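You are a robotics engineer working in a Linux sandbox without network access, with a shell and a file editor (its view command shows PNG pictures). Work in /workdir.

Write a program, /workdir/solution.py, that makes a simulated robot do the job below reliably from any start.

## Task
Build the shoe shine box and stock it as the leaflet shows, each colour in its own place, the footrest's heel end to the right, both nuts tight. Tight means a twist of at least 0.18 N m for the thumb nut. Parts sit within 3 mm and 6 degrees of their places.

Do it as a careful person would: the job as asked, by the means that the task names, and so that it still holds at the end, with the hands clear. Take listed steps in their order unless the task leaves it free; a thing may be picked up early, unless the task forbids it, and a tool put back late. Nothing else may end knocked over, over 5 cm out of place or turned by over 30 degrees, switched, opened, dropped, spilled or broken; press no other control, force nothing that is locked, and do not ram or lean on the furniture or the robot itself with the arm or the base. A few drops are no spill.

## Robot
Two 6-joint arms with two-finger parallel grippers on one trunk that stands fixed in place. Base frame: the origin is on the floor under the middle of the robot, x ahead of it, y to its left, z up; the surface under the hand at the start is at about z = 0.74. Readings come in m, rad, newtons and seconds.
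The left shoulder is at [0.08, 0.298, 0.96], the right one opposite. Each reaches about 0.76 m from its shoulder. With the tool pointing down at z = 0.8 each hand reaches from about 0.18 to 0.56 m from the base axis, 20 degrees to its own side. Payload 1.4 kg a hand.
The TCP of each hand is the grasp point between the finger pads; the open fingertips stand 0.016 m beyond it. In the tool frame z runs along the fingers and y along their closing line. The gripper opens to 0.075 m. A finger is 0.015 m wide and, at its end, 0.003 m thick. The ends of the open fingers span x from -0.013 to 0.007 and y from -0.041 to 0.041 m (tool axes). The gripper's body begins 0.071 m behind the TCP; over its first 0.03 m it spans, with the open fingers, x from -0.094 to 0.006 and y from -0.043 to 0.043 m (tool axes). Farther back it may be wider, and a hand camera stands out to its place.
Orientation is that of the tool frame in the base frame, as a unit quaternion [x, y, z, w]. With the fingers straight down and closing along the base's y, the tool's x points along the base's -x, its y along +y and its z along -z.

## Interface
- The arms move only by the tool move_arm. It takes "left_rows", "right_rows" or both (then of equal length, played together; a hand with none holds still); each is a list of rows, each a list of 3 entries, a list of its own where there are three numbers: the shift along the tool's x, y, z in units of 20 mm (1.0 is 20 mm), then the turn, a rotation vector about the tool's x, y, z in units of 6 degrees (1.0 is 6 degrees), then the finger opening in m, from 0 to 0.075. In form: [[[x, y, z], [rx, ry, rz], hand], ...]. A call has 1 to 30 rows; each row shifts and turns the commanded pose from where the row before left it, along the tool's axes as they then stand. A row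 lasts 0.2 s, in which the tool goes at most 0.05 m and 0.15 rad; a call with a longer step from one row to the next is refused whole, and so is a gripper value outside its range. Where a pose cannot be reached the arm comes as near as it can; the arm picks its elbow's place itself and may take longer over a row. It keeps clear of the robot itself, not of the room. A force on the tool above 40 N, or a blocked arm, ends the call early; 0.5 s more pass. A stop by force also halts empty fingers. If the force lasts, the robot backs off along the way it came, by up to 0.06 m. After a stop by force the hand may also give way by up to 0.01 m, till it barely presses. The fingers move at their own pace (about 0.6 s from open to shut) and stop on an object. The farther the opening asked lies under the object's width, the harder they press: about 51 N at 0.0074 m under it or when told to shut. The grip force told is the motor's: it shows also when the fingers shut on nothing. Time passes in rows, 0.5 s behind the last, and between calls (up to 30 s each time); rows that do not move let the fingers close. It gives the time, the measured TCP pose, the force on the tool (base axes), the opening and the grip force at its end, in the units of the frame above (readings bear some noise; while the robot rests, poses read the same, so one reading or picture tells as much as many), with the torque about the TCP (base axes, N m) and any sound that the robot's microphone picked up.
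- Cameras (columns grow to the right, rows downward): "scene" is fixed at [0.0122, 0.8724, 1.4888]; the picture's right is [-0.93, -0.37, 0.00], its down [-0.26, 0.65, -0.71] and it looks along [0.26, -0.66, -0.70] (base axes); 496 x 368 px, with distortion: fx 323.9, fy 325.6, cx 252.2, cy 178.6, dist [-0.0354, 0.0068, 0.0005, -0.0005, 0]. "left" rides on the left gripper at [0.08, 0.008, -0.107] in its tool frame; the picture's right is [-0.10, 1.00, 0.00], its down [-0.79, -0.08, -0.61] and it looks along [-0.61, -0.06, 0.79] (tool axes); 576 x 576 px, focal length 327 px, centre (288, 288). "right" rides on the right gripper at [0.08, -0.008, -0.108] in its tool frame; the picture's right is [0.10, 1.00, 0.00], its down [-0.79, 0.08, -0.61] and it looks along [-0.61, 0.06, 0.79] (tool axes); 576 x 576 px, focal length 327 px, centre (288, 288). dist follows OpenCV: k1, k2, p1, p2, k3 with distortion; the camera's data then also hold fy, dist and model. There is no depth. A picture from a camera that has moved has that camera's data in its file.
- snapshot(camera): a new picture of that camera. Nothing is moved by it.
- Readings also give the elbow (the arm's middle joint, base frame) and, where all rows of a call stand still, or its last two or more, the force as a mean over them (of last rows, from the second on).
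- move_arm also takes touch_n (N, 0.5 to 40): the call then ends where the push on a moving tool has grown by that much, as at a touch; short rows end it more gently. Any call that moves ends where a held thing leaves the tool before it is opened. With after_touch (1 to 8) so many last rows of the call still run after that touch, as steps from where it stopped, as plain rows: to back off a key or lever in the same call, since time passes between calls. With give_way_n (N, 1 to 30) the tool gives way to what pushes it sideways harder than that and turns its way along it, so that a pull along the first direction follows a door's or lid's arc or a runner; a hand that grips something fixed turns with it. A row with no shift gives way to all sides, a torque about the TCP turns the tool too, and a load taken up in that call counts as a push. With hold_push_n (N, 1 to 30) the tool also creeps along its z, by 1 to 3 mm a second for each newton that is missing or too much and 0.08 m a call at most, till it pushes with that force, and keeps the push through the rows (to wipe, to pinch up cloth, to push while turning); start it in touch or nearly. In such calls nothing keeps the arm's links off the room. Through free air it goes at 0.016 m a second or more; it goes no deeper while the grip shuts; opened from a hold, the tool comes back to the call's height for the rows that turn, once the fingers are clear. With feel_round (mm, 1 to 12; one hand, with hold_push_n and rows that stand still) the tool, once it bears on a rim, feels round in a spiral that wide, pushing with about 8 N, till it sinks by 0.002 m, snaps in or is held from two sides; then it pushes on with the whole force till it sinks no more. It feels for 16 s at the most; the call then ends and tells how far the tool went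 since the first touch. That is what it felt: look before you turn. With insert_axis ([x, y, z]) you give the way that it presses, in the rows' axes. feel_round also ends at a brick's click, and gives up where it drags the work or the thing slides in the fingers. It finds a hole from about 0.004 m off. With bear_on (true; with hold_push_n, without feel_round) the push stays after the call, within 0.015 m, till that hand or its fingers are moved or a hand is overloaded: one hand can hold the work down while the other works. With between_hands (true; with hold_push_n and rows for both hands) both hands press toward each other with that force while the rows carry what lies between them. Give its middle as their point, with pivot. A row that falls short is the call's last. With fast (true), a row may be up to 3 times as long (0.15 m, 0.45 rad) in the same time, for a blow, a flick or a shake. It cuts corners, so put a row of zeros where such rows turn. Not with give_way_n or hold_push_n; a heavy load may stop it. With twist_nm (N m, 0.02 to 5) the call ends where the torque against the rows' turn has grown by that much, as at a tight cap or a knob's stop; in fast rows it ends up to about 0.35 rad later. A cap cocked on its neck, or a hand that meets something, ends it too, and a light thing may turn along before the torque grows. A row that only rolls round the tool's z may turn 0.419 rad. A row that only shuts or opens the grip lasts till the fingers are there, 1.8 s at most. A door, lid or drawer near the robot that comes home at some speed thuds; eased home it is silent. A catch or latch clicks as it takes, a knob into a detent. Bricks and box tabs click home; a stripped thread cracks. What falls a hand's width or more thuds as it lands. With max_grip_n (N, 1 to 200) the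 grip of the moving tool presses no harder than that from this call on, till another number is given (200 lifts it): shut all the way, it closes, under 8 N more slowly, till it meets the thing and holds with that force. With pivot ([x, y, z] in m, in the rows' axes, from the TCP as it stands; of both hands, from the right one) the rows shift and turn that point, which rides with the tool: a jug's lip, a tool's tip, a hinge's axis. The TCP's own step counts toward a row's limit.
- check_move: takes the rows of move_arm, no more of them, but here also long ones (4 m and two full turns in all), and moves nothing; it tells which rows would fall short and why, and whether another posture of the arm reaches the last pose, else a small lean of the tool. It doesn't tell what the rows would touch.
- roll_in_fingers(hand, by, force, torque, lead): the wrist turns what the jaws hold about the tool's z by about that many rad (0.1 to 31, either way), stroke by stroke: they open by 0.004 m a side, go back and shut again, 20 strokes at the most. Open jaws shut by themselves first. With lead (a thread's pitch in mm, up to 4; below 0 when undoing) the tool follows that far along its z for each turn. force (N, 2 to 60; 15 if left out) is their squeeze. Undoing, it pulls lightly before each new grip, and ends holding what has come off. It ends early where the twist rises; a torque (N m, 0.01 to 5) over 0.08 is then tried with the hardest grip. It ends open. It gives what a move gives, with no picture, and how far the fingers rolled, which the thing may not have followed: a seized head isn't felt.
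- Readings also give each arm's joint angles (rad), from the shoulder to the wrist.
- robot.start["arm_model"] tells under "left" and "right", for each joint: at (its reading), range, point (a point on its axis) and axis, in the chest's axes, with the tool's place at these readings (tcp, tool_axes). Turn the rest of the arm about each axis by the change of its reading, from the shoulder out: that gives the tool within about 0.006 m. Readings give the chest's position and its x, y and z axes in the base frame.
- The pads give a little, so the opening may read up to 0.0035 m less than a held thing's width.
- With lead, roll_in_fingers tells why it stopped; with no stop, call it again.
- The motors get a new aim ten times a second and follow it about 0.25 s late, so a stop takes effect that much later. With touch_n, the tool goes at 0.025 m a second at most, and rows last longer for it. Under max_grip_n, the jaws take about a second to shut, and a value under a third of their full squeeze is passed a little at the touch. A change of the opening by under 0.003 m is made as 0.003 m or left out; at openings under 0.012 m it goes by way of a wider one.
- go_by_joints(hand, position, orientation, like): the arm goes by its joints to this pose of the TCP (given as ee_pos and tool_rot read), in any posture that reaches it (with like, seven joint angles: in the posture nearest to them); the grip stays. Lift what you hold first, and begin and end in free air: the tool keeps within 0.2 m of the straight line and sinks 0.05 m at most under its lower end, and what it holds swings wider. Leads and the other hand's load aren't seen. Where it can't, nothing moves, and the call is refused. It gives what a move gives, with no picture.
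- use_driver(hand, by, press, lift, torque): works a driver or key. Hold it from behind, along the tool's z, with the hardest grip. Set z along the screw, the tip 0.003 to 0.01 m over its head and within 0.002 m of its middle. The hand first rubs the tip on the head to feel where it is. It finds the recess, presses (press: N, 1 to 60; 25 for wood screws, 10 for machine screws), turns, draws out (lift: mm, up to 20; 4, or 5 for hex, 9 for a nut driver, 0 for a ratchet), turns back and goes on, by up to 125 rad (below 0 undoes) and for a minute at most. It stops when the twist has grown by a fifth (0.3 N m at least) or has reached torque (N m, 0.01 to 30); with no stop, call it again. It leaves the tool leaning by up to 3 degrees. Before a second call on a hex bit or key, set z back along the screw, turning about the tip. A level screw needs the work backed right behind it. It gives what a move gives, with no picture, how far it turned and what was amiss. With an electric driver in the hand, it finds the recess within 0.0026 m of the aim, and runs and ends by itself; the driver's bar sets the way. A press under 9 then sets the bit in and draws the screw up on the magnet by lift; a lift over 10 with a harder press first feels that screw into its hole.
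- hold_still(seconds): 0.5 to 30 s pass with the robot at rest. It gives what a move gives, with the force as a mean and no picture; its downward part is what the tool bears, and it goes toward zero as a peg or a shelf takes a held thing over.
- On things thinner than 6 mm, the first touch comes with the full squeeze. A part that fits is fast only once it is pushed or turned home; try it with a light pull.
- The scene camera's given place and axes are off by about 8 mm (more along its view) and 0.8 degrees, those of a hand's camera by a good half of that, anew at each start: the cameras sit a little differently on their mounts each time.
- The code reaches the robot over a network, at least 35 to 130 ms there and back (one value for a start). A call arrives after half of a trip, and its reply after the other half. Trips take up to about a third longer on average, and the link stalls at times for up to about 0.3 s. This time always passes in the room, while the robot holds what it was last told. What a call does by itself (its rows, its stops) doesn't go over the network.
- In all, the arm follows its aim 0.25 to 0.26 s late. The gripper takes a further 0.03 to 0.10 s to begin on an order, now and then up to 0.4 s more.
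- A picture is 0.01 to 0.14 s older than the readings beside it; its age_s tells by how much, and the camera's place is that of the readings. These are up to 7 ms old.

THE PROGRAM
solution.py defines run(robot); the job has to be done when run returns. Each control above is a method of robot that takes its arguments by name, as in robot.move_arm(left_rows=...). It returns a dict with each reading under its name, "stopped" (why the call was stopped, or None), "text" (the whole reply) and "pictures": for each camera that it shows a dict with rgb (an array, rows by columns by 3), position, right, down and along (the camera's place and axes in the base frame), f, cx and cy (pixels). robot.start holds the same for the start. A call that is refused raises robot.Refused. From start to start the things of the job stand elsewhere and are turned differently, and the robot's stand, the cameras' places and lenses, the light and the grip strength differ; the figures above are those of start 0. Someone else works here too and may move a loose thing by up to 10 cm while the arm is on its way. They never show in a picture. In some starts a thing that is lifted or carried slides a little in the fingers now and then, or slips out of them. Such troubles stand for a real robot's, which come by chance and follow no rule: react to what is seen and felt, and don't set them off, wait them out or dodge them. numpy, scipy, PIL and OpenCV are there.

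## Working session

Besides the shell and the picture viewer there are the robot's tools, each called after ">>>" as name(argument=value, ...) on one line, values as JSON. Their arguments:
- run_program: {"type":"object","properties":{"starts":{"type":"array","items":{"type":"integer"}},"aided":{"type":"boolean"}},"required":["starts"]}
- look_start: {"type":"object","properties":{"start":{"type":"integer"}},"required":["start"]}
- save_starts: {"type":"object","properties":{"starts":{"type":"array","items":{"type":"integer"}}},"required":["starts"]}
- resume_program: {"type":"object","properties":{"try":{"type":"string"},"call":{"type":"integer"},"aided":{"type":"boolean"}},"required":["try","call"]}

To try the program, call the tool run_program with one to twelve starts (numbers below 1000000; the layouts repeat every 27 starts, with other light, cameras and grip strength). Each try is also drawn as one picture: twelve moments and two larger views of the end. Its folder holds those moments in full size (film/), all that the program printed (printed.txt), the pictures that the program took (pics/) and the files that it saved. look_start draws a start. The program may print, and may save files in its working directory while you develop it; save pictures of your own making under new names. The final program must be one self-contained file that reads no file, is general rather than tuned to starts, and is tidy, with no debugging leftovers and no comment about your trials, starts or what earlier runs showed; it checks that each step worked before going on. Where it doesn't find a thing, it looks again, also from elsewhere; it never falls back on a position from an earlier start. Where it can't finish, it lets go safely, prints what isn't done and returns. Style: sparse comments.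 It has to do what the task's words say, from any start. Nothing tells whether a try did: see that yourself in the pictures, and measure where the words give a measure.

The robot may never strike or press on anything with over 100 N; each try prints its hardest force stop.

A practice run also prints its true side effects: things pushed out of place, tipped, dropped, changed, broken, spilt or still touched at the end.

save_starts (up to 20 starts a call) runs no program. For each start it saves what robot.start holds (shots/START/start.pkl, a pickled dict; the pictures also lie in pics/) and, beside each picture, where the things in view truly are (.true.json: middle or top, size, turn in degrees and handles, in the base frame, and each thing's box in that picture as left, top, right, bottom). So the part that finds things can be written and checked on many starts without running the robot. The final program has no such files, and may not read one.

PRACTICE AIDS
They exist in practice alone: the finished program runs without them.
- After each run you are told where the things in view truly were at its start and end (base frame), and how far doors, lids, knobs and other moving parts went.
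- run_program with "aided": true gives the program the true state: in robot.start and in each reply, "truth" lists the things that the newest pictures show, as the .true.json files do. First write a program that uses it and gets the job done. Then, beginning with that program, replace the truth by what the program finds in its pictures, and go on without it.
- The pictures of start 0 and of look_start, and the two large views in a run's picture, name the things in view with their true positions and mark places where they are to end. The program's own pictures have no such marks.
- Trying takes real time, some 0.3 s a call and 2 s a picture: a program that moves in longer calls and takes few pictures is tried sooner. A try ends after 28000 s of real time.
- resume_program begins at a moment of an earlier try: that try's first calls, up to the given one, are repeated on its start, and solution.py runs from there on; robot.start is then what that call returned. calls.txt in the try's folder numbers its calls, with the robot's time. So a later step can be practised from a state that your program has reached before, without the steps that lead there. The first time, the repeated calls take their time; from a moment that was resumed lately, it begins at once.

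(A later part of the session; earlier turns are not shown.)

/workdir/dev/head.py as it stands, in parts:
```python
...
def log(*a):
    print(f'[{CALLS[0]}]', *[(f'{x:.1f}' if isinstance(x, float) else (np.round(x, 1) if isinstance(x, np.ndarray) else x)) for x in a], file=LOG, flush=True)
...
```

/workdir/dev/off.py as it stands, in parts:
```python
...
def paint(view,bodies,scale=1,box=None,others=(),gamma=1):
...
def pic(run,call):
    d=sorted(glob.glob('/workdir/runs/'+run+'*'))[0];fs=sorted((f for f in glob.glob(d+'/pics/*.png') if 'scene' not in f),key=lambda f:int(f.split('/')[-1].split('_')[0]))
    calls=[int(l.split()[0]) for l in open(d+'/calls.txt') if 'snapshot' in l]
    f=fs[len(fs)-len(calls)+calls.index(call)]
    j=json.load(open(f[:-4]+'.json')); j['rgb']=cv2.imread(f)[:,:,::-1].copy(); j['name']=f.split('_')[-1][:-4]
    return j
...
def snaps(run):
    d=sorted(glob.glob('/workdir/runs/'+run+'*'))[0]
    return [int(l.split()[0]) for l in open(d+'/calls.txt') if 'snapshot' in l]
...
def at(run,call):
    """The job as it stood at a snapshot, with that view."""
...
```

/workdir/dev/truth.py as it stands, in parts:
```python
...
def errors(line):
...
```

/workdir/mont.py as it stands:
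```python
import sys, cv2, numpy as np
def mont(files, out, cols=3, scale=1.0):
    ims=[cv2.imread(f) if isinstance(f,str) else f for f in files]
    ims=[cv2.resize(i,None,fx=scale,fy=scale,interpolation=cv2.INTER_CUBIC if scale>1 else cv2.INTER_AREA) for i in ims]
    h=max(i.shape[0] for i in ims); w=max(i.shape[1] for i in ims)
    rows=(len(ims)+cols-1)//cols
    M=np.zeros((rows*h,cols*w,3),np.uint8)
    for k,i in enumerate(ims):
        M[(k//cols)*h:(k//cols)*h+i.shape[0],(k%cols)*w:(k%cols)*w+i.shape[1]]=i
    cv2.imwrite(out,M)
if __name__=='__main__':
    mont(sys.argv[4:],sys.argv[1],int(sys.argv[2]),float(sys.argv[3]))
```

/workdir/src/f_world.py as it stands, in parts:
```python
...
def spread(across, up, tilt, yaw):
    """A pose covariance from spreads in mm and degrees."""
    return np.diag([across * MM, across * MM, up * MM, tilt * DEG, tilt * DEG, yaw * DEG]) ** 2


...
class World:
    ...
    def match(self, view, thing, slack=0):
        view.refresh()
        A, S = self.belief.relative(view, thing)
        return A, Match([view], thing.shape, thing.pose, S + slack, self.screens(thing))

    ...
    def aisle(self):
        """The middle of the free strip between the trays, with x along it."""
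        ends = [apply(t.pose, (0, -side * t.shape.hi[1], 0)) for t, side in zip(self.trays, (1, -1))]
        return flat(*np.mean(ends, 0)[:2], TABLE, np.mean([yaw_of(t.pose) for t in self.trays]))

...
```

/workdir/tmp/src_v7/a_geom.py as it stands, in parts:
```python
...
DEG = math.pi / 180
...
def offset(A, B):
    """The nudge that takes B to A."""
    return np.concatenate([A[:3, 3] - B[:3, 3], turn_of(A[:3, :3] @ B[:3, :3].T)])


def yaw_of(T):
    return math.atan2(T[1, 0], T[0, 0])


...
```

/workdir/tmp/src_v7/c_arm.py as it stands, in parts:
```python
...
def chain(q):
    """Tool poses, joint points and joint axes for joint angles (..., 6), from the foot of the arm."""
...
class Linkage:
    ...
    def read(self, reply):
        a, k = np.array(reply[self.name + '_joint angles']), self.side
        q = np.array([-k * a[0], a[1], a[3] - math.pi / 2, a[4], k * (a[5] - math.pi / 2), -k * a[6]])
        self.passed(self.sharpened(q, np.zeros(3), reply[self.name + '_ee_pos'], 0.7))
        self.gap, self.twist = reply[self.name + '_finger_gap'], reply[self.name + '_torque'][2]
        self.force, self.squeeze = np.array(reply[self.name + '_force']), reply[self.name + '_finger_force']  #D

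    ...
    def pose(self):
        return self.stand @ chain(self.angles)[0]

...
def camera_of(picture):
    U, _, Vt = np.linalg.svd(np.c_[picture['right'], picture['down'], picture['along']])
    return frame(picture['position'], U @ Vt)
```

```bash
cd /workdir; cat src/c_arm.py | sed -n 1,200p | cut -c1-190; grep -n "class Belief" -A62 src/d_vision.py | cut -c1-170
```

```text
# ---------------------------------------------------------------- arm geometry

UPPER, FORE, WRIST, NOSE, CRANK = 0.264, (0.245, 0.06), 0.074, 0.1663, 0.044
LIMIT = np.array([[-1.7, -1.536, -1.22, -1.536, -1.536, -2.059], [1.7, 2.059, 1.483, 1.536, 1.536, 2.059]])
FLANGE = np.array([[0, 0, 1], [0, 1, 0], [-1, 0, 0.0]])
DOWN = np.diag([-1.0, 1.0, -1.0])


def about(axis, angles):
    i, j = (axis + 1) % 3, (axis + 2) % 3
    R = np.zeros(np.shape(angles) + (3, 3))
    R[..., axis, axis] = 1
    R[..., i, i] = R[..., j, j] = np.cos(angles)
    R[..., j, i] = np.sin(angles)
    R[..., i, j] = -R[..., j, i]
    return R


def chain(q):
    """Tool poses, joint points and joint axes for joint angles (..., 6), from the foot of the arm."""
    R1 = about(2, q[..., 0])
    R2, R3, R4 = (R1 @ about(1, q[..., 1:k].sum(-1)) for k in (2, 3, 4))
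    R5 = R4 @ about(2, q[..., 4])
    R6 = R5 @ about(0, q[..., 5])
    shoulder = 0.02 * R1[..., 0]
    elbow = shoulder + UPPER * R2[..., 2]
    wrist = elbow + FORE[0] * R3[..., 0] + FORE[1] * R3[..., 2]
    knuckle = wrist + WRIST * R4[..., 0]
    T = np.zeros(q.shape[:-1] + (4, 4))
    T[..., :3, :3], T[..., :3, 3], T[..., 3, 3] = R6 @ FLANGE, knuckle + NOSE * R6[..., 0] - CRANK * R6[..., 2], 1
    points = np.stack([0 * shoulder, shoulder, elbow, wrist, knuckle, knuckle], -2)
    axes = np.stack([R1[..., 2], R1[..., 1], R1[..., 1], R1[..., 1], R4[..., 2], R5[..., 0]], -2)
    return T, points, axes


def solve_chain(T, limits=LIMIT):
    """Joint angles for tool poses (..., 4, 4), and the room left to the nearest limit (below zero: none)."""
    R, a = T[..., :3, :3], T[..., :3, 2]
    k = T[..., :3, 3] - NOSE * a - CRANK * R[..., 0]
    q1 = np.arctan2(k[..., 1], k[..., 0])
    c, s = np.cos(q1), np.sin(q1)
    q5 = np.arcsin(np.clip(c * a[..., 1] - s * a[..., 0], -1, 1))
    dip = wrap(np.arctan2(-a[..., 2], c * a[..., 0] + s * a[..., 1]) - 1) + 1
    x, z = np.hypot(k[..., 0], k[..., 1]) - 0.02 - WRIST * np.cos(dip), k[..., 2] + WRIST * np.sin(dip)
    fore = math.hypot(*FORE)
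    bend = (x * x + z * z - UPPER ** 2 - fore ** 2) / (2 * UPPER * fore)
    wanted = np.arccos(np.clip(bend, -1, 1))
    angle = np.maximum(wanted, limits[0][2] + math.atan2(*FORE))
    q2 = np.arctan2(x, z) - np.arctan2(fore * np.sin(angle), UPPER + fore * np.cos(angle))
    q3 = angle - math.atan2(*FORE)
    rest = np.swapaxes(about(2, q1) @ about(1, dip) @ about(2, q5), -1, -2) @ R
    q = np.stack([q1, q2, q3, dip - q2 - q3, q5, np.arctan2(rest[..., 2, 1], rest[..., 1, 1])], -1)
    room = np.minimum(q - limits[0], limits[1] - q).min(-1)
    return q, np.minimum(room, np.where(bend < 1, wanted - 0.2, 0.8 - bend))


def gravity(T, points, axes):
    """Rough torques that the arm's own weight puts on its joints."""
    hand = T[..., :3, 3] - 0.1 * T[..., :3, 2] - CRANK * T[..., :3, 0]
    mid = (points[..., 1:3, :] + points[..., 2:4, :]) / 2
    torque = np.zeros(points.shape[:-1])
    for at, mass, last in ((mid[..., 0, :], 1.3, 2), (mid[..., 1, :], 1.0, 3), (points[..., 4, :], 0.7, 4), (hand, 0.8, 6)):
        lever = at[..., None, :] - points[..., :last, :]
        torque[..., :last] += 9.81 * mass * cross(axes[..., :last, :], lever)[..., 2] * -1
    return torque


def moved_to(point, origin):
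    """Turns a nudge about origin into the same nudge about point."""
    M = np.eye(6)
    M[:3, 3:] = -skew(point - origin)
    return M


class Linkage:
    """One arm's readings, and the errors that lie between them and where the hand truly is."""

    OFFSET, JITTER, SLACK, SAG, FOOT, MOUNT = (slice(a, b) for a, b in zip((0, 6, 12, 18, 24, 30), range(6, 37, 6)))
    USUAL = MM * np.array([0] * 12 + [-2.8, -0.8, -0.2, -0.5, -1.2, -1.3] + [0, 0.6, 0, 6, 14, 0]
                          + [0, 0, 0, 2, -14, 0] + [0] * 6)
    SPREAD = MM * np.array([30] * 6 + [0.8, 0.7, 0.7, 0.9, 1.1, 1.3] + [1.5, 1, 1, 1, 1, 1] + [0, 1, 1.5, 5, 8, 0]
                           + [7, 7, 7, 7, 7, 0] + [5, 5, 5, 11, 11, 11])

    def __init__(self, name, start):
        self.name, self.side = name, 1 if name == 'left' else -1
        self.foot = frame(np.round(start['chest position'], 3) + (0.06, 0.3 * self.side, 0))
        self.errors, self.slack, self.q = self.USUAL.copy(), np.zeros(6), None
        self.read(start)
        self.mount = inv(self.foot @ chain(self.q)[0]) @ camera_of(start['pictures'][name])

    def read(self, reply):
        a, k = np.array(reply[self.name + '_joint angles']), self.side
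        q = np.array([-k * a[0], a[1], a[3] - math.pi / 2, a[4], k * (a[5] - math.pi / 2), -k * a[6]])
        self.passed(self.sharpened(q, np.zeros(3), reply[self.name + '_ee_pos'], 0.7))
        self.gap, self.twist = reply[self.name + '_finger_gap'], reply[self.name + '_torque'][2]
        self.force, self.squeeze = np.array(reply[self.name + '_force']), reply[self.name + '_finger_force']  #D

    def passed(self, q):
        if self.q is not None:
            self.slack = np.clip(self.slack + (q - self.q) / np.maximum(-self.errors[self.SLACK], 1.5 * MM), -1, 1)
        self.q = q

    def sharpened(self, q, point, position, trust):
        """Joint angles made finer by the position read for a point of the hand."""
        T, points, axes = chain(q)
        at = apply(T, point)
        J = cross(axes, at - points).T
        return q + J.T @ np.linalg.solve(J @ J.T + (0.15 / trust) ** 2 * np.eye(3), position - self.foot[:3, 3] - at)

    def bent(self, q, slack):
        e = self.errors
        return e[self.OFFSET] + e[self.JITTER] + e[self.SLACK] * slack + e[self.SAG] * gravity(*chain(q))

    @property
    def stand(self):
        return nudged(self.foot, self.errors[self.FOOT])

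    @property
    def lens(self):
        return nudged(self.mount, self.errors[self.MOUNT])

    @property
    def angles(self):
        return self.q + self.bent(self.q, self.slack)

    @property
    def pose(self):
        return self.stand @ chain(self.angles)[0]

    def nudge(self, d):
        self.errors += d

    def rates(self, point):
        """How a thing riding on the hand at this point moves with the joints."""
        stand, (_, points, axes) = self.stand, chain(self.angles)
        axes = axes @ stand[:3, :3].T
        return np.vstack([cross(axes, point - apply(stand, points)).T, axes.T])

    def sway(self, point, size, camera=False):
        """How it moves with the unknowns."""
        stand, T, J, torque = self.stand, self.pose, self.rates(point), gravity(*chain(self.angles))
        mount = moved_to(point, apply(T, self.lens[:3, 3])) @ np.kron(np.eye(2), T[:3, :3])
        A = np.zeros((6, size))
        A[:, self.span] = np.hstack([J, J, J * self.slack, J * torque, moved_to(point, stand[:3, 3]), mount * camera])
        return A


def camera_of(picture):
    U, _, Vt = np.linalg.svd(np.c_[picture['right'], picture['down'], picture['along']])
    return frame(picture['position'], U @ Vt)
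324:class Belief:
325-    """A Kalman filter over the arms' errors and the poses of all things."""
326-
327-    FLOOR = np.diag([0.1 * MM] * 3 + [0.0006] * 3) ** 2
328-
329-    def __init__(self, arms, things):
330-        self.members, spreads = arms + things, []
331-        for m in self.members:
332-            own = list(m.SPREAD) if m in arms else [0.0] * 6
333-            m.span = slice(len(spreads), len(spreads) + len(own))
334-            spreads += own
335-        self.P = np.diag(spreads) ** 2
336-
337-    def reset(self, span, covariance):
338-        self.P[span], self.P[:, span] = 0, 0
339-        self.P[span, span] = covariance
340-
341-    def widen(self, span, covariance):
342-        self.P[span, span] += covariance
343-
344-    def shake(self, arm, scale=1):
345-        """Forget the small error that goes with one posture only."""
346-        arm.errors[arm.JITTER] = 0
347-        start = arm.span.start + arm.JITTER.start
348-        self.reset(slice(start, start + 6), np.diag(scale * arm.SPREAD[arm.JITTER]) ** 2)
349-
350-    def relative(self, view, thing):
351-        point, size = thing.pose[:3, 3], len(self.P)
352-        A = thing.sway(point, size) - view.arm.sway(point, size, True)
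353-        return A, A @ self.P @ A.T + self.FLOOR
354-
355-    def absorb(self, A, H, g):
356-        """Learn from the normal equations of a measured nudge."""
357-        PA = self.P @ A.T
358-        M = np.linalg.inv(np.eye(6) + H @ (A @ PA + self.FLOOR))
359-        d = PA @ M @ g
360-        self.P -= PA @ M @ H @ PA.T
361-        self.P = (self.P + self.P.T) / 2
362-        for m in self.members:
363-            m.nudge(d[m.span])
```

```bash
cd /workdir; export OMP_NUM_THREADS=1 OPENBLAS_NUM_THREADS=1; cat > tmp/k.py <<'E'
exec(open('/workdir/dev/off.py').read())
ims=[]
for c in map(int,sys.argv[2:]):
    job,v=at(sys.argv[1],c); b=job.box; a=v.arm
    print(c,a.name,'q',a.q/DEG,'slack',a.slack,'SL',a.errors[a.SLACK]*1e3,'OFF',a.errors[a.OFFSET]*1e3,'SAG',a.errors[a.SAG]*1e3)
    for sl in (0,spread(2,0,0,1),spread(5,0,0,2),spread(5,3,1,2)):
        A,m=job.match(v,b,sl); print('   ',f'q {m.quality:.2f} s {m.surprise:.0f}',m.nudge*1e3)
    ims.append(paint(v,[(b.shape,b.pose)]+[(x.held.shape,x.held.pose) for x in job.arms if x.held],1.2,(0,176,576,576),gamma=.7))
mont(ims,'/workdir/tmp/a.png',2,1)
E
python3 tmp/k.py 031_start89 62 79 257 265
```

```text
62 right q [ 66.87   1.31  19.21  66.59 -37.05  89.78] slack [ 1.  1.  1. -1. -1.  1.] SL [-1.47 -0.28 -0.08 -0.01 -0.14 -1.15] OFF [ 11.26  -0.88  -2.08  19.14  15.99 -52.21] SAG [ 0.    1.45 -0.82  1.14 13.64  0.  ]
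    q 0.41 s 6 [-0.87  1.16  0.21  2.59  0.7   0.39]
    q 0.91 s 13 [-6.2   1.38  0.72  2.02 -1.14 -3.71]
    q 0.91 s 4 [-6.22  1.38  0.76  1.98 -1.37 -3.76]
    q 0.91 s 2 [-6.24  1.38  0.81  2.25 -1.72 -3.61]
79 right q [ 65.32  -9.76  30.13  48.81 -32.09  58.78] slack [ 1. -1.  1. -1. -1.  1.] SL [-1.46 -0.27 -0.08 -0.01 -0.14 -1.16] OFF [ 11.23  -0.92  -1.98  19.05  15.98 -52.22] SAG [ 0.    1.44 -0.81  1.12 13.62  0.  ]
    q 0.76 s 84 [-3.91  2.03 -0.04  6.71  3.04 -0.38]
    q 0.91 s 10 [-4.8   1.59  0.89  3.16 -0.56 -6.32]
    q 0.90 s 5 [-4.82  1.59  0.91  3.06 -0.72 -6.42]
    q 0.91 s 1 [-4.95  1.58  0.96  3.61  0.17 -6.  ]
257 left q [-45.79  62.3  -49.31  70.3   -1.6  -43.78] slack [-1.  1. -1. -1. -1. -1.] SL [-0.58 -0.28 -0.24  0.14 -1.23 -1.08] OFF [ 21.92   0.28   3.7  119.74   9.84   1.01] SAG [0.   0.81 0.2  6.   9.65 0.  ]
    q 0.25 s 24 [-0.54 -1.84  1.26 -3.71 -1.82 -2.4 ]
    q 0.42 s 26 [ 8.33 -2.33  1.07 -0.96 -3.66 -1.6 ]
    q 0.92 s 26 [16.83 -2.44  1.23 -0.56 -4.3  -1.09]
    q 0.92 s 12 [16.85 -2.44  1.27 -0.31 -5.23 -0.97]
265 left q [-45.73  61.95 -49.6   70.55  -1.4  -44.02] slack [-1.  1. -1.  1.  1. -1.] SL [-0.54 -0.22 -0.24 -0.02 -1.2  -0.97] OFF [ 21.92   0.03   4.14 119.94   9.73   1.14] SAG [0.   0.82 0.1  5.45 9.87 0.  ]
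    q 0.12 s 8 [ 0.73  1.1  -0.29  2.19 -0.42 -0.32]
    q 0.44 s 23 [ 8.13 -3.99  0.76 -1.51 -2.68  0.94]
    q 0.92 s 25 [16.5  -3.72  1.14 -4.33 -2.14 -0.41]
    q 0.92 s 12 [16.52 -3.71  1.15 -5.32 -2.57 -0.49]
```

View /workdir/tmp/a.png

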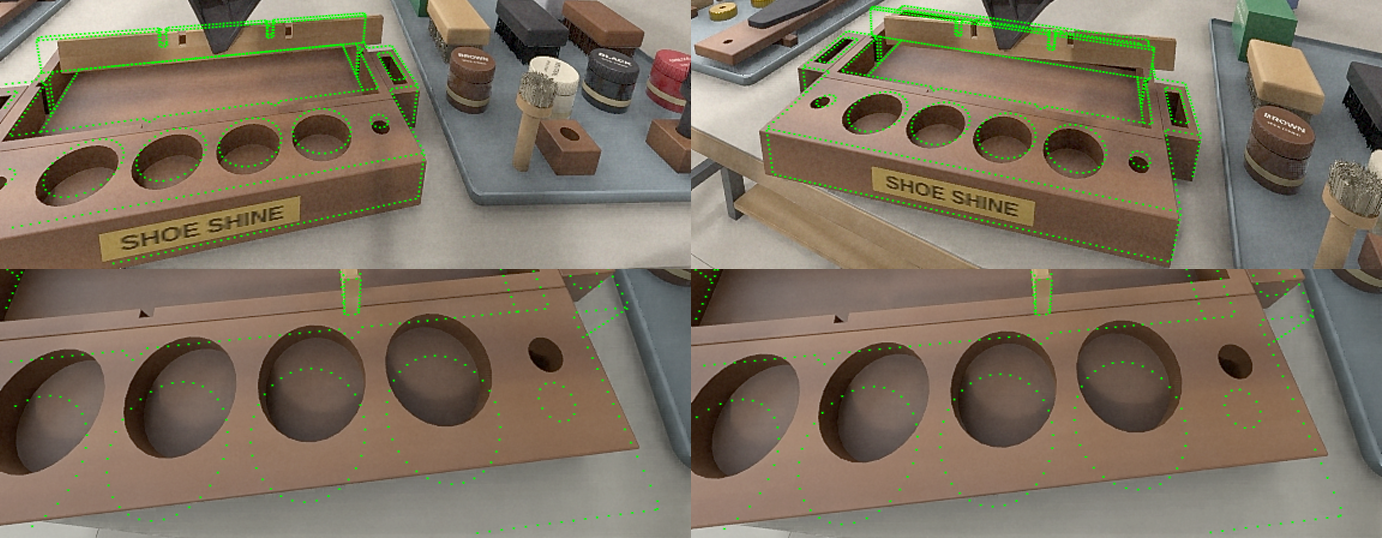

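```bash
cd /workdir; export OMP_NUM_THREADS=1 OPENBLAS_NUM_THREADS=1; cat > tmp/k2.py <<'E'
exec(open('/workdir/dev/off.py').read())
np.set_printoptions(precision=1)
for c in [c for c in snaps(sys.argv[1]) if int(sys.argv[2])<=c<=int(sys.argv[3]) and not 92<c<185]:
    job,v=at(sys.argv[1],c); b=job.box; a=v.arm
    A,m=job.match(v,b,spread(6,3,1,2))
    print(c,a.name[0],a.q/DEG,f'q {m.quality:.2f}',m.nudge*1e3,'box',b.pose[:2,3]*1e3,round(yaw_of(b.pose)/DEG,1),'off',a.errors[a.OFFSET].round(3)*1e3)
print(job.left.errors[24:]*1e3,job.right.errors[24:]*1e3)
E
python3 tmp/k2.py 031_start89 38 345 | cut -c1-200; tail -5 runs/031_start89/printed.txt
```

```text
39 l [-27.7  37.5   1.   24.3   6.2 -18.3] q 0.94 [-0.1  0.3 -0.5  3.4  4.3 -2.2] box [467.4   9.9] -7.4 off [ 20.   3.  -2. 122.  10.   2.]
50 l [-35.   48.8 -27.   44.6 -20.5  54.7] q 0.96 [ 3.4 -4.9 -0.  -3.8 -9.7  9.4] box [390.  -10.5] -91.4 off [ 20.   3.   2. 119.  10.   2.]
52 l [ 12.5  58.3 -36.8  48.4  -5.4  20.1] q 0.00 [0. 0. 0. 0. 0. 0.] box [391.8 -14.4] -90.7 off [ 20.   2.   2. 119.  10.   1.]
56 l [ 12.9  60.3 -38.7  49.6  -6.5  20.5] q 0.00 [0. 0. 0. 0. 0. 0.] box [392.4 -13.6] -90.7 off [ 21.   2.   2. 119.  10.   1.]
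58 l [-43.2  48.2 -22.6  48.5 -11.5  47.7] q 0.92 [-1.9  3.   0.7  1.7 -6.   3.6] box [392.4 -13.6] -90.7 off [ 21.   2.   2. 119.  10.   1.]
60 l [-42.9  48.5 -17.9  42.9 -11.5  47.8] q 0.93 [-1.1  0.4  0.1  1.5 -2.6  2.3] box [389.6 -11.4] -90.6 off [ 20.   2.   1. 119.  10.   1.]
62 r [ 66.9   1.3  19.2  66.6 -37.   89.8] q 0.91 [-6.2  1.4  0.8  2.3 -1.7 -3.6] box [389.  -11.6] -90.6 off [ 11.  -1.  -2.  19.  16. -52.]
73 l [-43.   49.9 -14.7  37.3 -12.4  48. ] q 0.90 [-2.2 -0.2 -0.9  2.6 -0.1 -0.6] box [389.  -11.6] -90.6 off [ 20.   2.   0. 120.  10.   1.]
75 l [-43.9  47.9 -23.   49.4  -9.3  46.2] q 0.92 [-0.8 -1.1 -0.5 -1.6  0.5 -4.8] box [388.4 -11.6] -90.5 off [ 20.   2.  -0. 120.  10.   1.]
77 l [-43.8  48.9 -18.5  44.  -10.   46.6] q 0.92 [ 0.3  0.5  0.4 -1.  -2.3  3.1] box [388.2 -12. ] -90.7 off [ 20.   2.  -1. 121.  10.   1.]
79 r [ 65.3  -9.8  30.1  48.8 -32.1  58.8] q 0.91 [-5.   1.6  1.   3.6  0.3 -6. ] box [388.2 -11.9] -90.6 off [ 11.  -1.  -2.  19.  16. -52.]
91 l [-43.8  50.7 -16.5  39.1 -10.3  46.7] q 0.91 [-0.7  0.3 -0.8  1.7 -0.3  1.3] box [388.2 -11.9] -90.6 off [ 20.   2.  -1. 121.  10.   1.]
190 l [-46.2  58.7 -31.4  52.1  -2.1  45. ] q 0.91 [-0.2  0.6 -0.4 -0.5 -1.8  3.9] box [393.4 -12.9] -90.8 off [ 20.   0.  -3. 123.  10.   1.]
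193 l [-46.2  57.1 -36.5  58.8  -2.   45.1] q 0.93 [ 0.7 -0.4  0.2  0.  -4.2  0.2] box [393.1 -12.6] -90.7 off [ 20.   0.  -3. 123.  10.   1.]
195 l [-62.9   3.4  17.4  40.4  30.  -53.1] q 0.96 [-10.7   2.7  -0.7   2.5   2.8  -1.8] box [393.2 -12.8] -90.7 off [ 20.   0.  -3. 123.  10.   1.]
197 l [-76.8  -9.5  29.7  42.7  30.5 -55.7] q 0.95 [-9.8  2.  -0.4  0.1  3.2 -1.7] box [393.2 -12.8] -90.7 off [ 20.   0.  -3. 123.  10.   1.]
199 l [ -7.5  -8.7  29.5  42.1 -31.8  55.3] q 0.93 [-13.2   2.6  -0.6   2.    6.4  -1.4] box [393.2 -12.7] -90.7 off [ 20.  -0.  -2. 122.  10.   1.]
201 l [-46.5  54.7 -34.3  60.6  -3.   45.1] q 0.92 [10.2 -2.3  0.4 -1.9 -2.  -1. ] box [382.1 -11. ] -90.8 off [ 20.  -0.  -1. 123.  10.   1.]
205 l [-46.3  55.2 -32.6  56.7  -1.5  45.6] q 0.93 [10.  -1.5  0.  -0.6 -2.3  1.9] box [382.1 -11. ] -90.8 off [ 20.  -0.  -1. 123.  10.   1.]
207 l [-47.2  56.8 -37.7  63.3  -0.7  44.4] q 0.93 [11.7 -1.7  0.3  0.3 -2.9 -1.8] box [382.1 -11. ] -90.8 off [ 20.  -0.  -1. 123.  10.   2.]
209 l [-23.8 -16.7  36.8  30.3 -18.4  26.1] q 0.94 [-0.4  1.6 -1.3  2.3  4.6  0.8] box [382.1 -11. ] -90.8 off [ 20.  -0.  -1. 123.  10.   2.]
211 l [-70.5  -2.5   5.5  65.6  18.8 -52.2] q 0.96 [ 1.9  0.7  0.4 -0.5 -0.1  0.7] box [382.5 -10.9] -90.8 off [ 20.  -0.  -0. 123.  10.   2.]
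215 l [ -26.3   61.1  -37.5   58.7   -1.4 -115.5] q 0.89 [16.  -1.4  0.1  2.2 -5.7 -1.3] box [382.9 -10.6] -90.8 off [ 20.   1.  -1. 123.  10.   1.]
220 l [ -26.3   60.7  -36.9   58.    -2.4 -115.9] q 0.92 [ 9.2 -0.7  0.   0.7 -3.   1.6] box [389.3 -11.6] -90.8 off [ 20.   1.  -1. 123.  10.   2.]
223 l [-31.5  63.8 -44.8  54.8 -12.6  58.2] q 0.94 [ 3.5 -2.1  1.3 -3.3 -6.7 -0.2] box [396.9 -12.2] -90.8 off [ 20.   0.  -1. 123.  10.   2.]
228 l [-29.4  61.9 -41.3  53.9 -12.9  60.3] q 0.92 [ 1.8 -2.1  0.9 -4.  -4.8 -0.8] box [396.9 -12.2] -90.8 off [ 20.   0.  -1. 123.  10.   2.]
230 l [-42.1  48.7 -22.9  48.3 -11.6  48.8] q 0.93 [-8.9 -0.8  0.  -1.  -0.7 -2.8] box [396.9 -12.2] -90.8 off [ 20.   0.  -1. 123.  10.   2.]
232 l [-42.8  48.6 -17.1  42.3 -11.6  48.1] q 0.92 [-2.4 -1.   0.1 -1.3  0.1 -2.1] box [388.6 -12.2] -90.8 off [ 20.   0.  -1. 123.  10.   2.]
234 r [ 66.7   1.4  18.9  66.7 -37.1  89.8] q 0.93 [-3.1  2.9  0.7  3.4  1.3  4.7] box [385.  -12.7] -91.1 off [ 11.  -1.  -2.  19.  16. -52.]
244 l [-43.2  50.9 -13.   35.4 -11.5  47.6] q 0.88 [ 1.2  0.5 -0.6  2.5  1.1  5.5] box [384.5 -11.9] -91.0 off [ 20.   0.   2. 121.  10.   1.]
247 l [-43.1  47.2 -16.8  42.8 -11.5  47.7] q 0.91 [ 1.5  0.8 -0.5  0.4 -0.8  5.2] box [384.9 -12.1] -91.0 off [ 20.   0.   3. 120.  10.   1.]
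249 l [-62.7   3.3  17.4  40.5  29.6 -53.2] q 0.97 [-4.1  1.3 -0.4  1.1  2.8 -0.2] box [385.6 -11.9] -90.8 off [ 20.   0.   3. 120.  10.   1.]
251 l [  9.6  44.  -10.3  49.6  -0.8  17.8] q 0.00 [0. 0. 0. 0. 0. 0.] box [382.3 -10.6] -90.8 off [ 20.   0.   3. 120.  10.   1.]
255 l [  9.9  45.2 -12.4  50.9  -0.8  18.3] q 0.00 [0. 0. 0. 0. 0. 0.] box [381.5 -11. ] -90.7 off [ 22.   0.   4. 120.  10.   1.]
257 l [-45.8  62.3 -49.3  70.3  -1.6 -43.8] q 0.92 [16.9 -2.4  1.3 -0.3 -5.3 -1. ] box [381.5 -11. ] -90.7 off [ 22.   0.   4. 120.  10.   1.]
259 l [-60.6 -17.   36.6  30.6  17.4 -26.4] q 0.95 [ 1.2  2.1 -0.5  2.   1.5  5.7] box [381.5 -11. ] -90.7 off [ 22.   0.   4. 120.  10.   1.]
261 l [ -7.2  -8.4  29.1  43.1 -31.7  55.3] q 0.93 [-1.5  0.7  0.3  0.8  3.6  2. ] box [381.7 -10.7] -90.6 off [ 22.  -0.   4. 120.  10.   1.]
265 l [-45.7  62.  -49.6  70.5  -1.4 -44. ] q 0.92 [16.5 -3.7  1.2 -5.3 -2.6 -0.5] box [381.6 -10.7] -90.6 off [ 22.   0.   4. 120.  10.   1.]
267 l [-60.8 -16.9  36.5  30.4  17.5 -26.2] q 0.95 [-0.4  0.5 -0.7  3.   2.   0.3] box [381.6 -10.7] -90.6 off [ 22.  -0.   4. 120.  10.   1.]
269 l [ -7.6  -8.8  29.5  42.7 -31.5  55.3] q 0.93 [-1.1  1.   0.1  1.2  3.4  2. ] box [381.6 -10.7] -90.6 off [ 22.  -0.   5. 120.  10.   1.]
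273 l [-24.6  57.9 -33.4  58.6  -0.1  66.7] q 0.85 [13.9 -2.5  0.6 -0.4 -4.  -1.3] box [381.5 -10.7] -90.6 off [ 22.  -0.   5. 120.  10.   1.]
278 l [-24.6  59.  -34.6  59.6  -0.1  66.7] q 0.88 [ 9.4 -0.7  0.1 -0.2 -0.6  4.2] box [386.2 -12.6] -90.9 off [ 22.  -0.   5. 120.  10.   1.]
280 l [-24.4  56.8 -32.4  53.8 -14.2  66.2] q 0.90 [-0.  -0.4 -0.1 -0.2 -4.4 -1.2] box [395.5 -12.2] -90.7 off [ 22.  -0.   5. 120.  10.   1.]
284 l [-24.5  56.9 -31.3  52.6 -14.1  66.2] q 0.88 [-0.3 -1.2  0.6 -2.7 -3.7  0.8] box [395.3 -12.4] -90.7 off [ 22.  -1.   5. 120.  10.   1.]
286 l [-45.1  61.  -45.5  57.1   8.7 -42.6] q 0.94 [ 1.5 -1.3  1.1 -1.3 -5.1 -0.9] box [395.3 -12.4] -90.7 off [ 22.  -1.   5. 120.  10.   1.]
288 l [-44.9  61.8 -43.1  53.2   8.6 -42.4] q 0.93 [ 0.4  0.4  0.6 -1.4 -3.7  2.8] box [395.9 -13.4] -90.7 off [ 22.  -1.   4. 120.  10.   1.]
290 r [ -0.7  15.7   2.9  48.3  29.  -48.8] q 0.92 [-12.7   2.5   0.4   0.4  -2.4  -2.8] box [395.7 -13.3] -90.6 off [ 13.  -2.  -0.  19.  16. -52.]
304 l [-45.   63.9 -38.8  47.2   8.8 -42.5] q 0.91 [-1.   0.3  0.4 -2.1 -3.5  0.5] box [395.7 -13.3] -90.6 off [ 22.  -1.   4. 120.  10.   1.]
307 l [-44.9  62.4 -43.7  53.9   8.7 -42.3] q 0.92 [ 1.6 -0.9  0.8 -2.6 -3.9  0.4] box [394.8 -12.7] -90.6 off [ 22.  -1.   4. 120.  10.   1.]
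309 l [-26.7  22.2  -4.6  31.5 -17.   23.6] q 0.90 [-14.6   3.8  -0.6   3.1   5.    1. ] box [395.2 -13.1] -90.6 off [ 22.  -1.   3. 120.  10.   1.]
311 l [-23.8 -16.8  36.5  30.6 -18.7  26.2] q 0.94 [-14.5   2.9  -0.6   0.8   3.   -0.4] box [395.2 -13.1] -90.6 off [ 22.  -1.   3. 120.  10.   1.]
313 l [-77.   -8.3  29.3  42.7  30.6 -55.3] q 0.94 [-11.8   2.8   0.8  -1.1   0.6   1.2] box [395.2 -13.1] -90.6 off [ 22.  -1.   3. 120.  10.   1.]
315 l [  8.5  61.2 -42.6  45.2 -11.5  14.1] q 0.00 [0. 0. 0. 0. 0. 0.] box [382.8 -10.3] -90.6 off [ 22.  -1.   3. 120.   9.   1.]
319 l [  7.9  63.1 -44.9  42.9 -10.5  13.5] q 0.00 [0. 0. 0. 0. 0. 0.] box [382.8 -10.3] -90.6 off [ 22.  -1.   3. 120.   9.   1.]
321 l [-42.7  30.3   7.5  31.   11.3 -40. ] q 0.94 [-1.5 -0.3 -0.3  0.   2.9 -0.6] box [382.8 -10.3] -90.6 off [ 22.  -1.   3. 120.   9.   1.]
323 l [-42.7  32.6   9.9  26.8  11.  -39.6] q 0.94 [-0.6  0.4 -0.3  2.   2.5  3.2] box [382.3 -10.3] -90.6 off [ 22.  -1.   3. 121.   9.   1.]
325 r [ 10.8  15.7   2.6  48.3  29.2 -48.8] q 0.95 [ 0.5 -0.2  0.5  0.9 -3.3 -2.8] box [382.1 -10.3] -90.6 off [ 13.  -2.   0.  18.  16. -52.]
340 l [-43.   36.4  12.8  19.8  11.4 -40.1] q 0.92 [-0.7 -0.  -0.8  1.4  2.7  0.9] box [381.9 -10.4] -90.6 off [ 22.  -1.   2. 120.   9.   1.]
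343 l [-43.   32.4  10.2  26.6  11.4 -40.1] q 0.93 [-0.9  0.3 -0.7  1.5  2.6  1.2] box [381.9 -10.4] -90.6 off [ 22.  -1.   3. 120.   9.   1.]
345 l [-11.1  16.2   2.   42.3 -30.3  51.7] q 0.94 [-2.2 -0.4 -0.4  1.1  3.7 -2.2] box [381.7 -10.4] -90.6 off [ 22.  -1.   2. 120.   9.   1.]
[  7.4  -1.2  -5.7  -0.8 -11.1   0.    4.4  -1.6   0.9  -4.6  -3.   -4.2] [ -6.5   2.7  -3.9  -2.1 -17.8   0.   -4.4  -3.4  -0.9   2.3  -3.5  -2.1]
The box is built and stocked, and both nuts are tight.
1178 calls 5782s
```

```bash
cd /workdir; ls runs/031_start89/film; sed -n '201p;257p;286p;304p;780p;850p' runs/031_start89/calls.txt; awk -F'[][]' '($2>=254&&$2<=290)' runs/031_start89/log.txt | grep " glide " | sed -E 's/\], \[[^]]*\], \[[^]]*\], \[[^]]*\]\]$/]/' | cut -c1-200 | head; python3 - <<'E'
import json,glob
exec(open('/workdir/dev/off.py').read())
for c in (251,257,259,265,267,286,309):
    j=pic('031_start89',c); job,v=at('031_start89',c); a=v.arm
    print(c,{k:j[k] for k in j if k in('age_s','position')},offset(camera_of(j),a.foot@chain(a.q)[0]@a.mount)*1e3)
print(yaw_of(job.aisle)/DEG, job.aisle[:3,3], [ (t.name,t.pose[:3,3]) for t in job.trays+[job.leaflet]])
E
```

```text
00_0s.png
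01_56s.png
02_147s.png
03_248s.png
04_393s.png
05_606s.png
06_925s.png
07_1147s.png
08_1412s.png
09_1737s.png
10_2143s.png
11_2638s.png
201 434.2 s snapshot
257 540.2 s snapshot
286 588.3 s snapshot
304 624.4 s snapshot
780 1562.8 s snapshot
850 1752.6 s snapshot
[254] glide ["left", "short divider", 0.323, [172.5, 789.1, -216.8, 887.9, -14.0, 319.0], [0.0, -63.7, -55.7, 119.4, 0.0, 0.0], [0.2, -5.9, 4.9, -3.1, -3.8, -0.2]
[256] glide ["left", "short divider", 0.449, [-799.4, 1087.3, -860.5, 1227.1, -27.9, -764.0], [-971.8, 434.6, -639.8, -65.0, -7.3, -1081.2], [-1.0, -5.4, 4.4, -3.8, 4.1, -0.5]
[258] glide ["left", "short divider", 0.583, [-1057.5, -296.0, 638.6, 534.1, 303.5, -460.9], [-260.5, -1382.4, 1500.5, -691.7, 329.2, 304.8], [-2.2, 7.4, 1.6, -2.6, 1.6, 3.8]
[260] glide ["left", "short divider", 0.505, [-126.2, -147.1, 508.4, 752.2, -552.9, 964.9], [928.7, 139.3, -126.3, 208.4, -847.6, 1424.8], [-1.5, -9.5, 3.4, -7.0, 2.7, -1.1]
[264] glide ["left", "short divider", 0.652, [-797.0, 1080.8, -865.7, 1231.6, -24.4, -768.0], [-671.1, 1231.9, -1361.2, 468.4, 527.2, -1730.3], [-2.2, -2.1, 13.7, -7.4, 3.3, 0.7]
[266] glide ["left", "short divider", 0.503, [-1061.3, -294.5, 637.0, 530.5, 305.0, -457.1], [-262.1, -1377.2, 1505.0, -696.7, 326.6, 307.9], [1.1, 5.5, 2.8, 0.6, -1.4, -1.4]
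[268] glide ["left", "short divider", 0.314, [-132.4, -153.7, 515.3, 744.9, -549.4, 965.1], [930.4, 138.5, -124.8, 211.7, -851.2, 1422.9], [2.5, -2.4, -3.5, 0.2, -3.0, 0.8]
[272] glide ["left", "short divider", 0.506, [-429.1, 1010.8, -583.3, 1022.6, -1.8, 1164.1], [-293.7, 1181.7, -1112.4, 279.3, 541.5, 199.9], [1.4, 12.3, -14.0, 5.4, -1.7, 1.0]
[274] glide ["left", "short divider", 0.326, [-430.5, 1062.1, -544.3, 932.0, -1.7, 1162.0], [-1.1, 58.7, 42.9, -103.9, -1.9, 0.0], [0.5, 7.7, 4.6, -12.3, -4.6, 1.7]
[277] glide ["left", null, -0.077, [-429.2, 1028.9, -604.0, 1040.4, -1.8, 1163.9], [0.0, -43.8, -58.2, 102.0, 0.0, 0.0], [0.2, -11.6, 0.8, -4.9, -2.1, -1.7]
251 {'position': [0.3898, 0.401, 0.918], 'age_s': 0.047} [ 0.1  -0.09 -0.04 -1.01  0.6   1.  ]
257 {'position': [0.2998, -0.0628, 0.9454], 'age_s': 0.032} [ 0.11 -0.04  0.03 -1.31  0.79  0.9 ]
259 {'position': [0.1332, 0.1133, 1.0027], 'age_s': 0.035} [-0.02 -0.04 -0.02  0.16 -0.1   0.65]
265 {'position': [0.3001, -0.0635, 0.9486], 'age_s': 0.04} [-0.17 -0.45 -0.18  0.23 -0.11  0.08]
267 {'position': [0.1334, 0.1126, 1.0028], 'age_s': 0.023} [ 0.01  0.02 -0.02 -0.56 -0.85  1.23]
286 {'position': [0.3327, -0.0695, 0.9142], 'age_s': 0.034} [ 0.1  -0.19 -0.04 -1.48  1.22  0.4 ]
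309 {'position': [0.4203, 0.1604, 1.0047], 'age_s': 0.019} [ 0.02  0.03 -0.09 -0.42 -0.63  1.63]
-9.100263813422238 [ 0.49 -0.01  0.74] [('parts tray', array([0.55, 0.32, 0.74])), ('stock tray', array([ 0.42, -0.36,  0.74])), ('leaflet', array([ 0.73, -0.08,  0.74]))]
```

View /workdir/runs/031_start89/film.png

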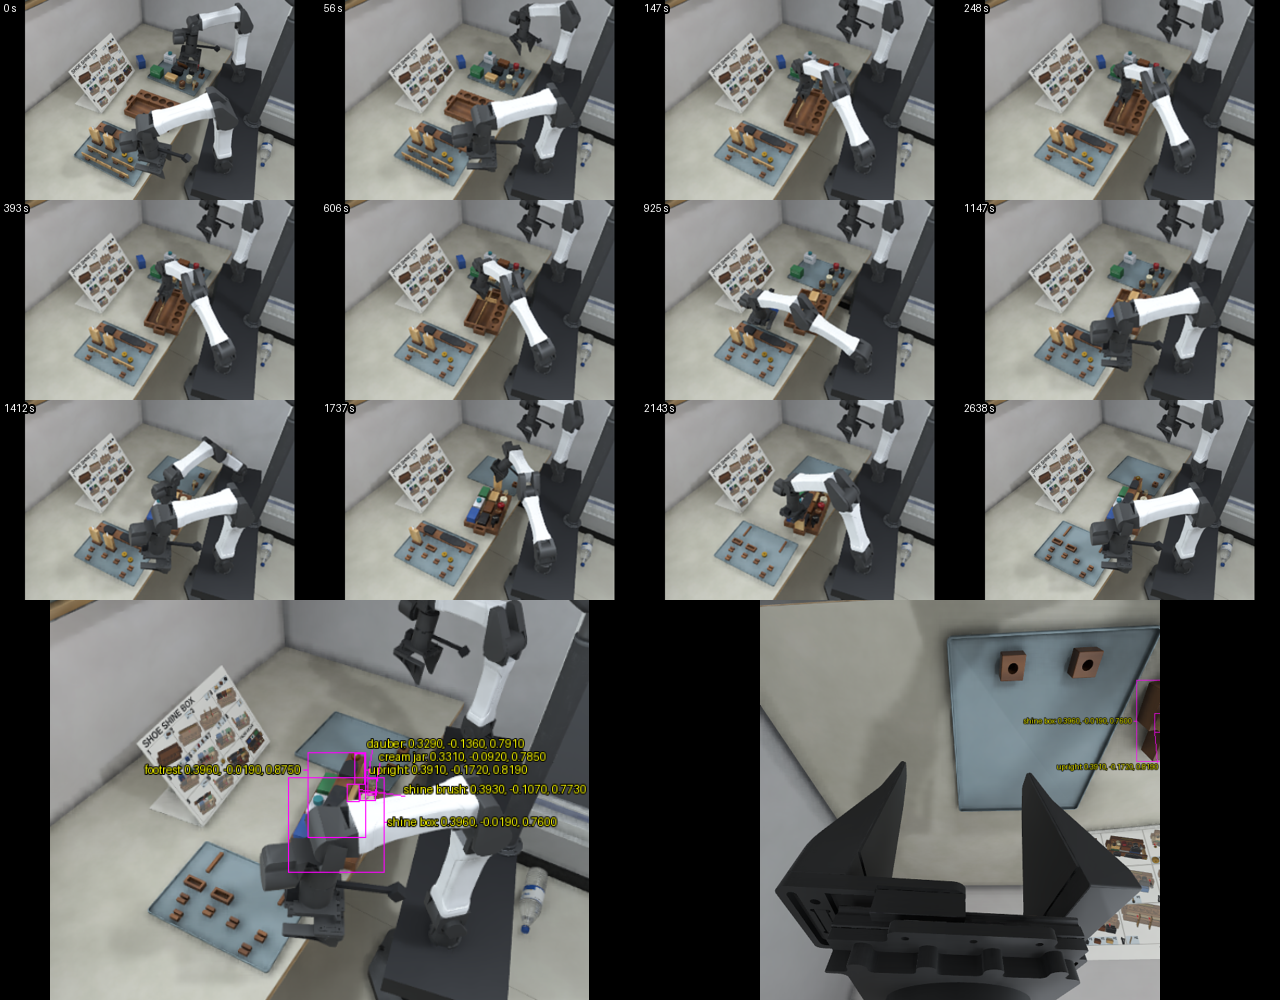

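```bash
cd /workdir; cat > tmp/sc.py <<'E'
import glob,re,numpy as np
for d in sorted(glob.glob('/workdir/runs/0[23]*/log.txt')):
    t=open(d).read()
    if 'saved box' not in t: continue
    t=t[t.index('saved box'):]
    big=[];bad=0;n=0
    for m in re.finditer(r'\[(\d+)\] track (\w+) box q ([\d.]+) n (\d+) s (\d+) \[(.*?)\]',t):
        d6=np.array(m[6].split(),float); n+=1
        if float(m[3])>0.8 and np.hypot(*d6[:2])>7 and int(m[4])>150: big.append(f'{m[1]}{m[2][0]}({d6[0]:.0f},{d6[1]:.0f})')
        bad+= (float(m[3])<0.5 or int(m[5])>45) and int(m[4])>150
    if len(big)>1 or bad>2: print(d.split('/')[-2],n,'bad',bad,'moved',t.count('box had moved'),' '.join(big[:12]))
E
python3 tmp/sc.py | cut -c1-230
```

```text
020_start18 195 bad 9 moved 1 
021_start2 169 bad 3 moved 1 
028_start62 145 bad 79 moved 0 132l(8,0)
028_start67 248 bad 3 moved 0 125r(-7,3)
031_start89 244 bad 43 moved 5 199l(-11,2) 230l(-9,-1) 313l(-12,3) 511l(7,-1) 534l(7,-0) 574l(-11,2)
031_start94 69 bad 2 moved 0 85l(7,0) 130l(-9,6)
031_start99 160 bad 3 moved 1 622l(10,-0)
```

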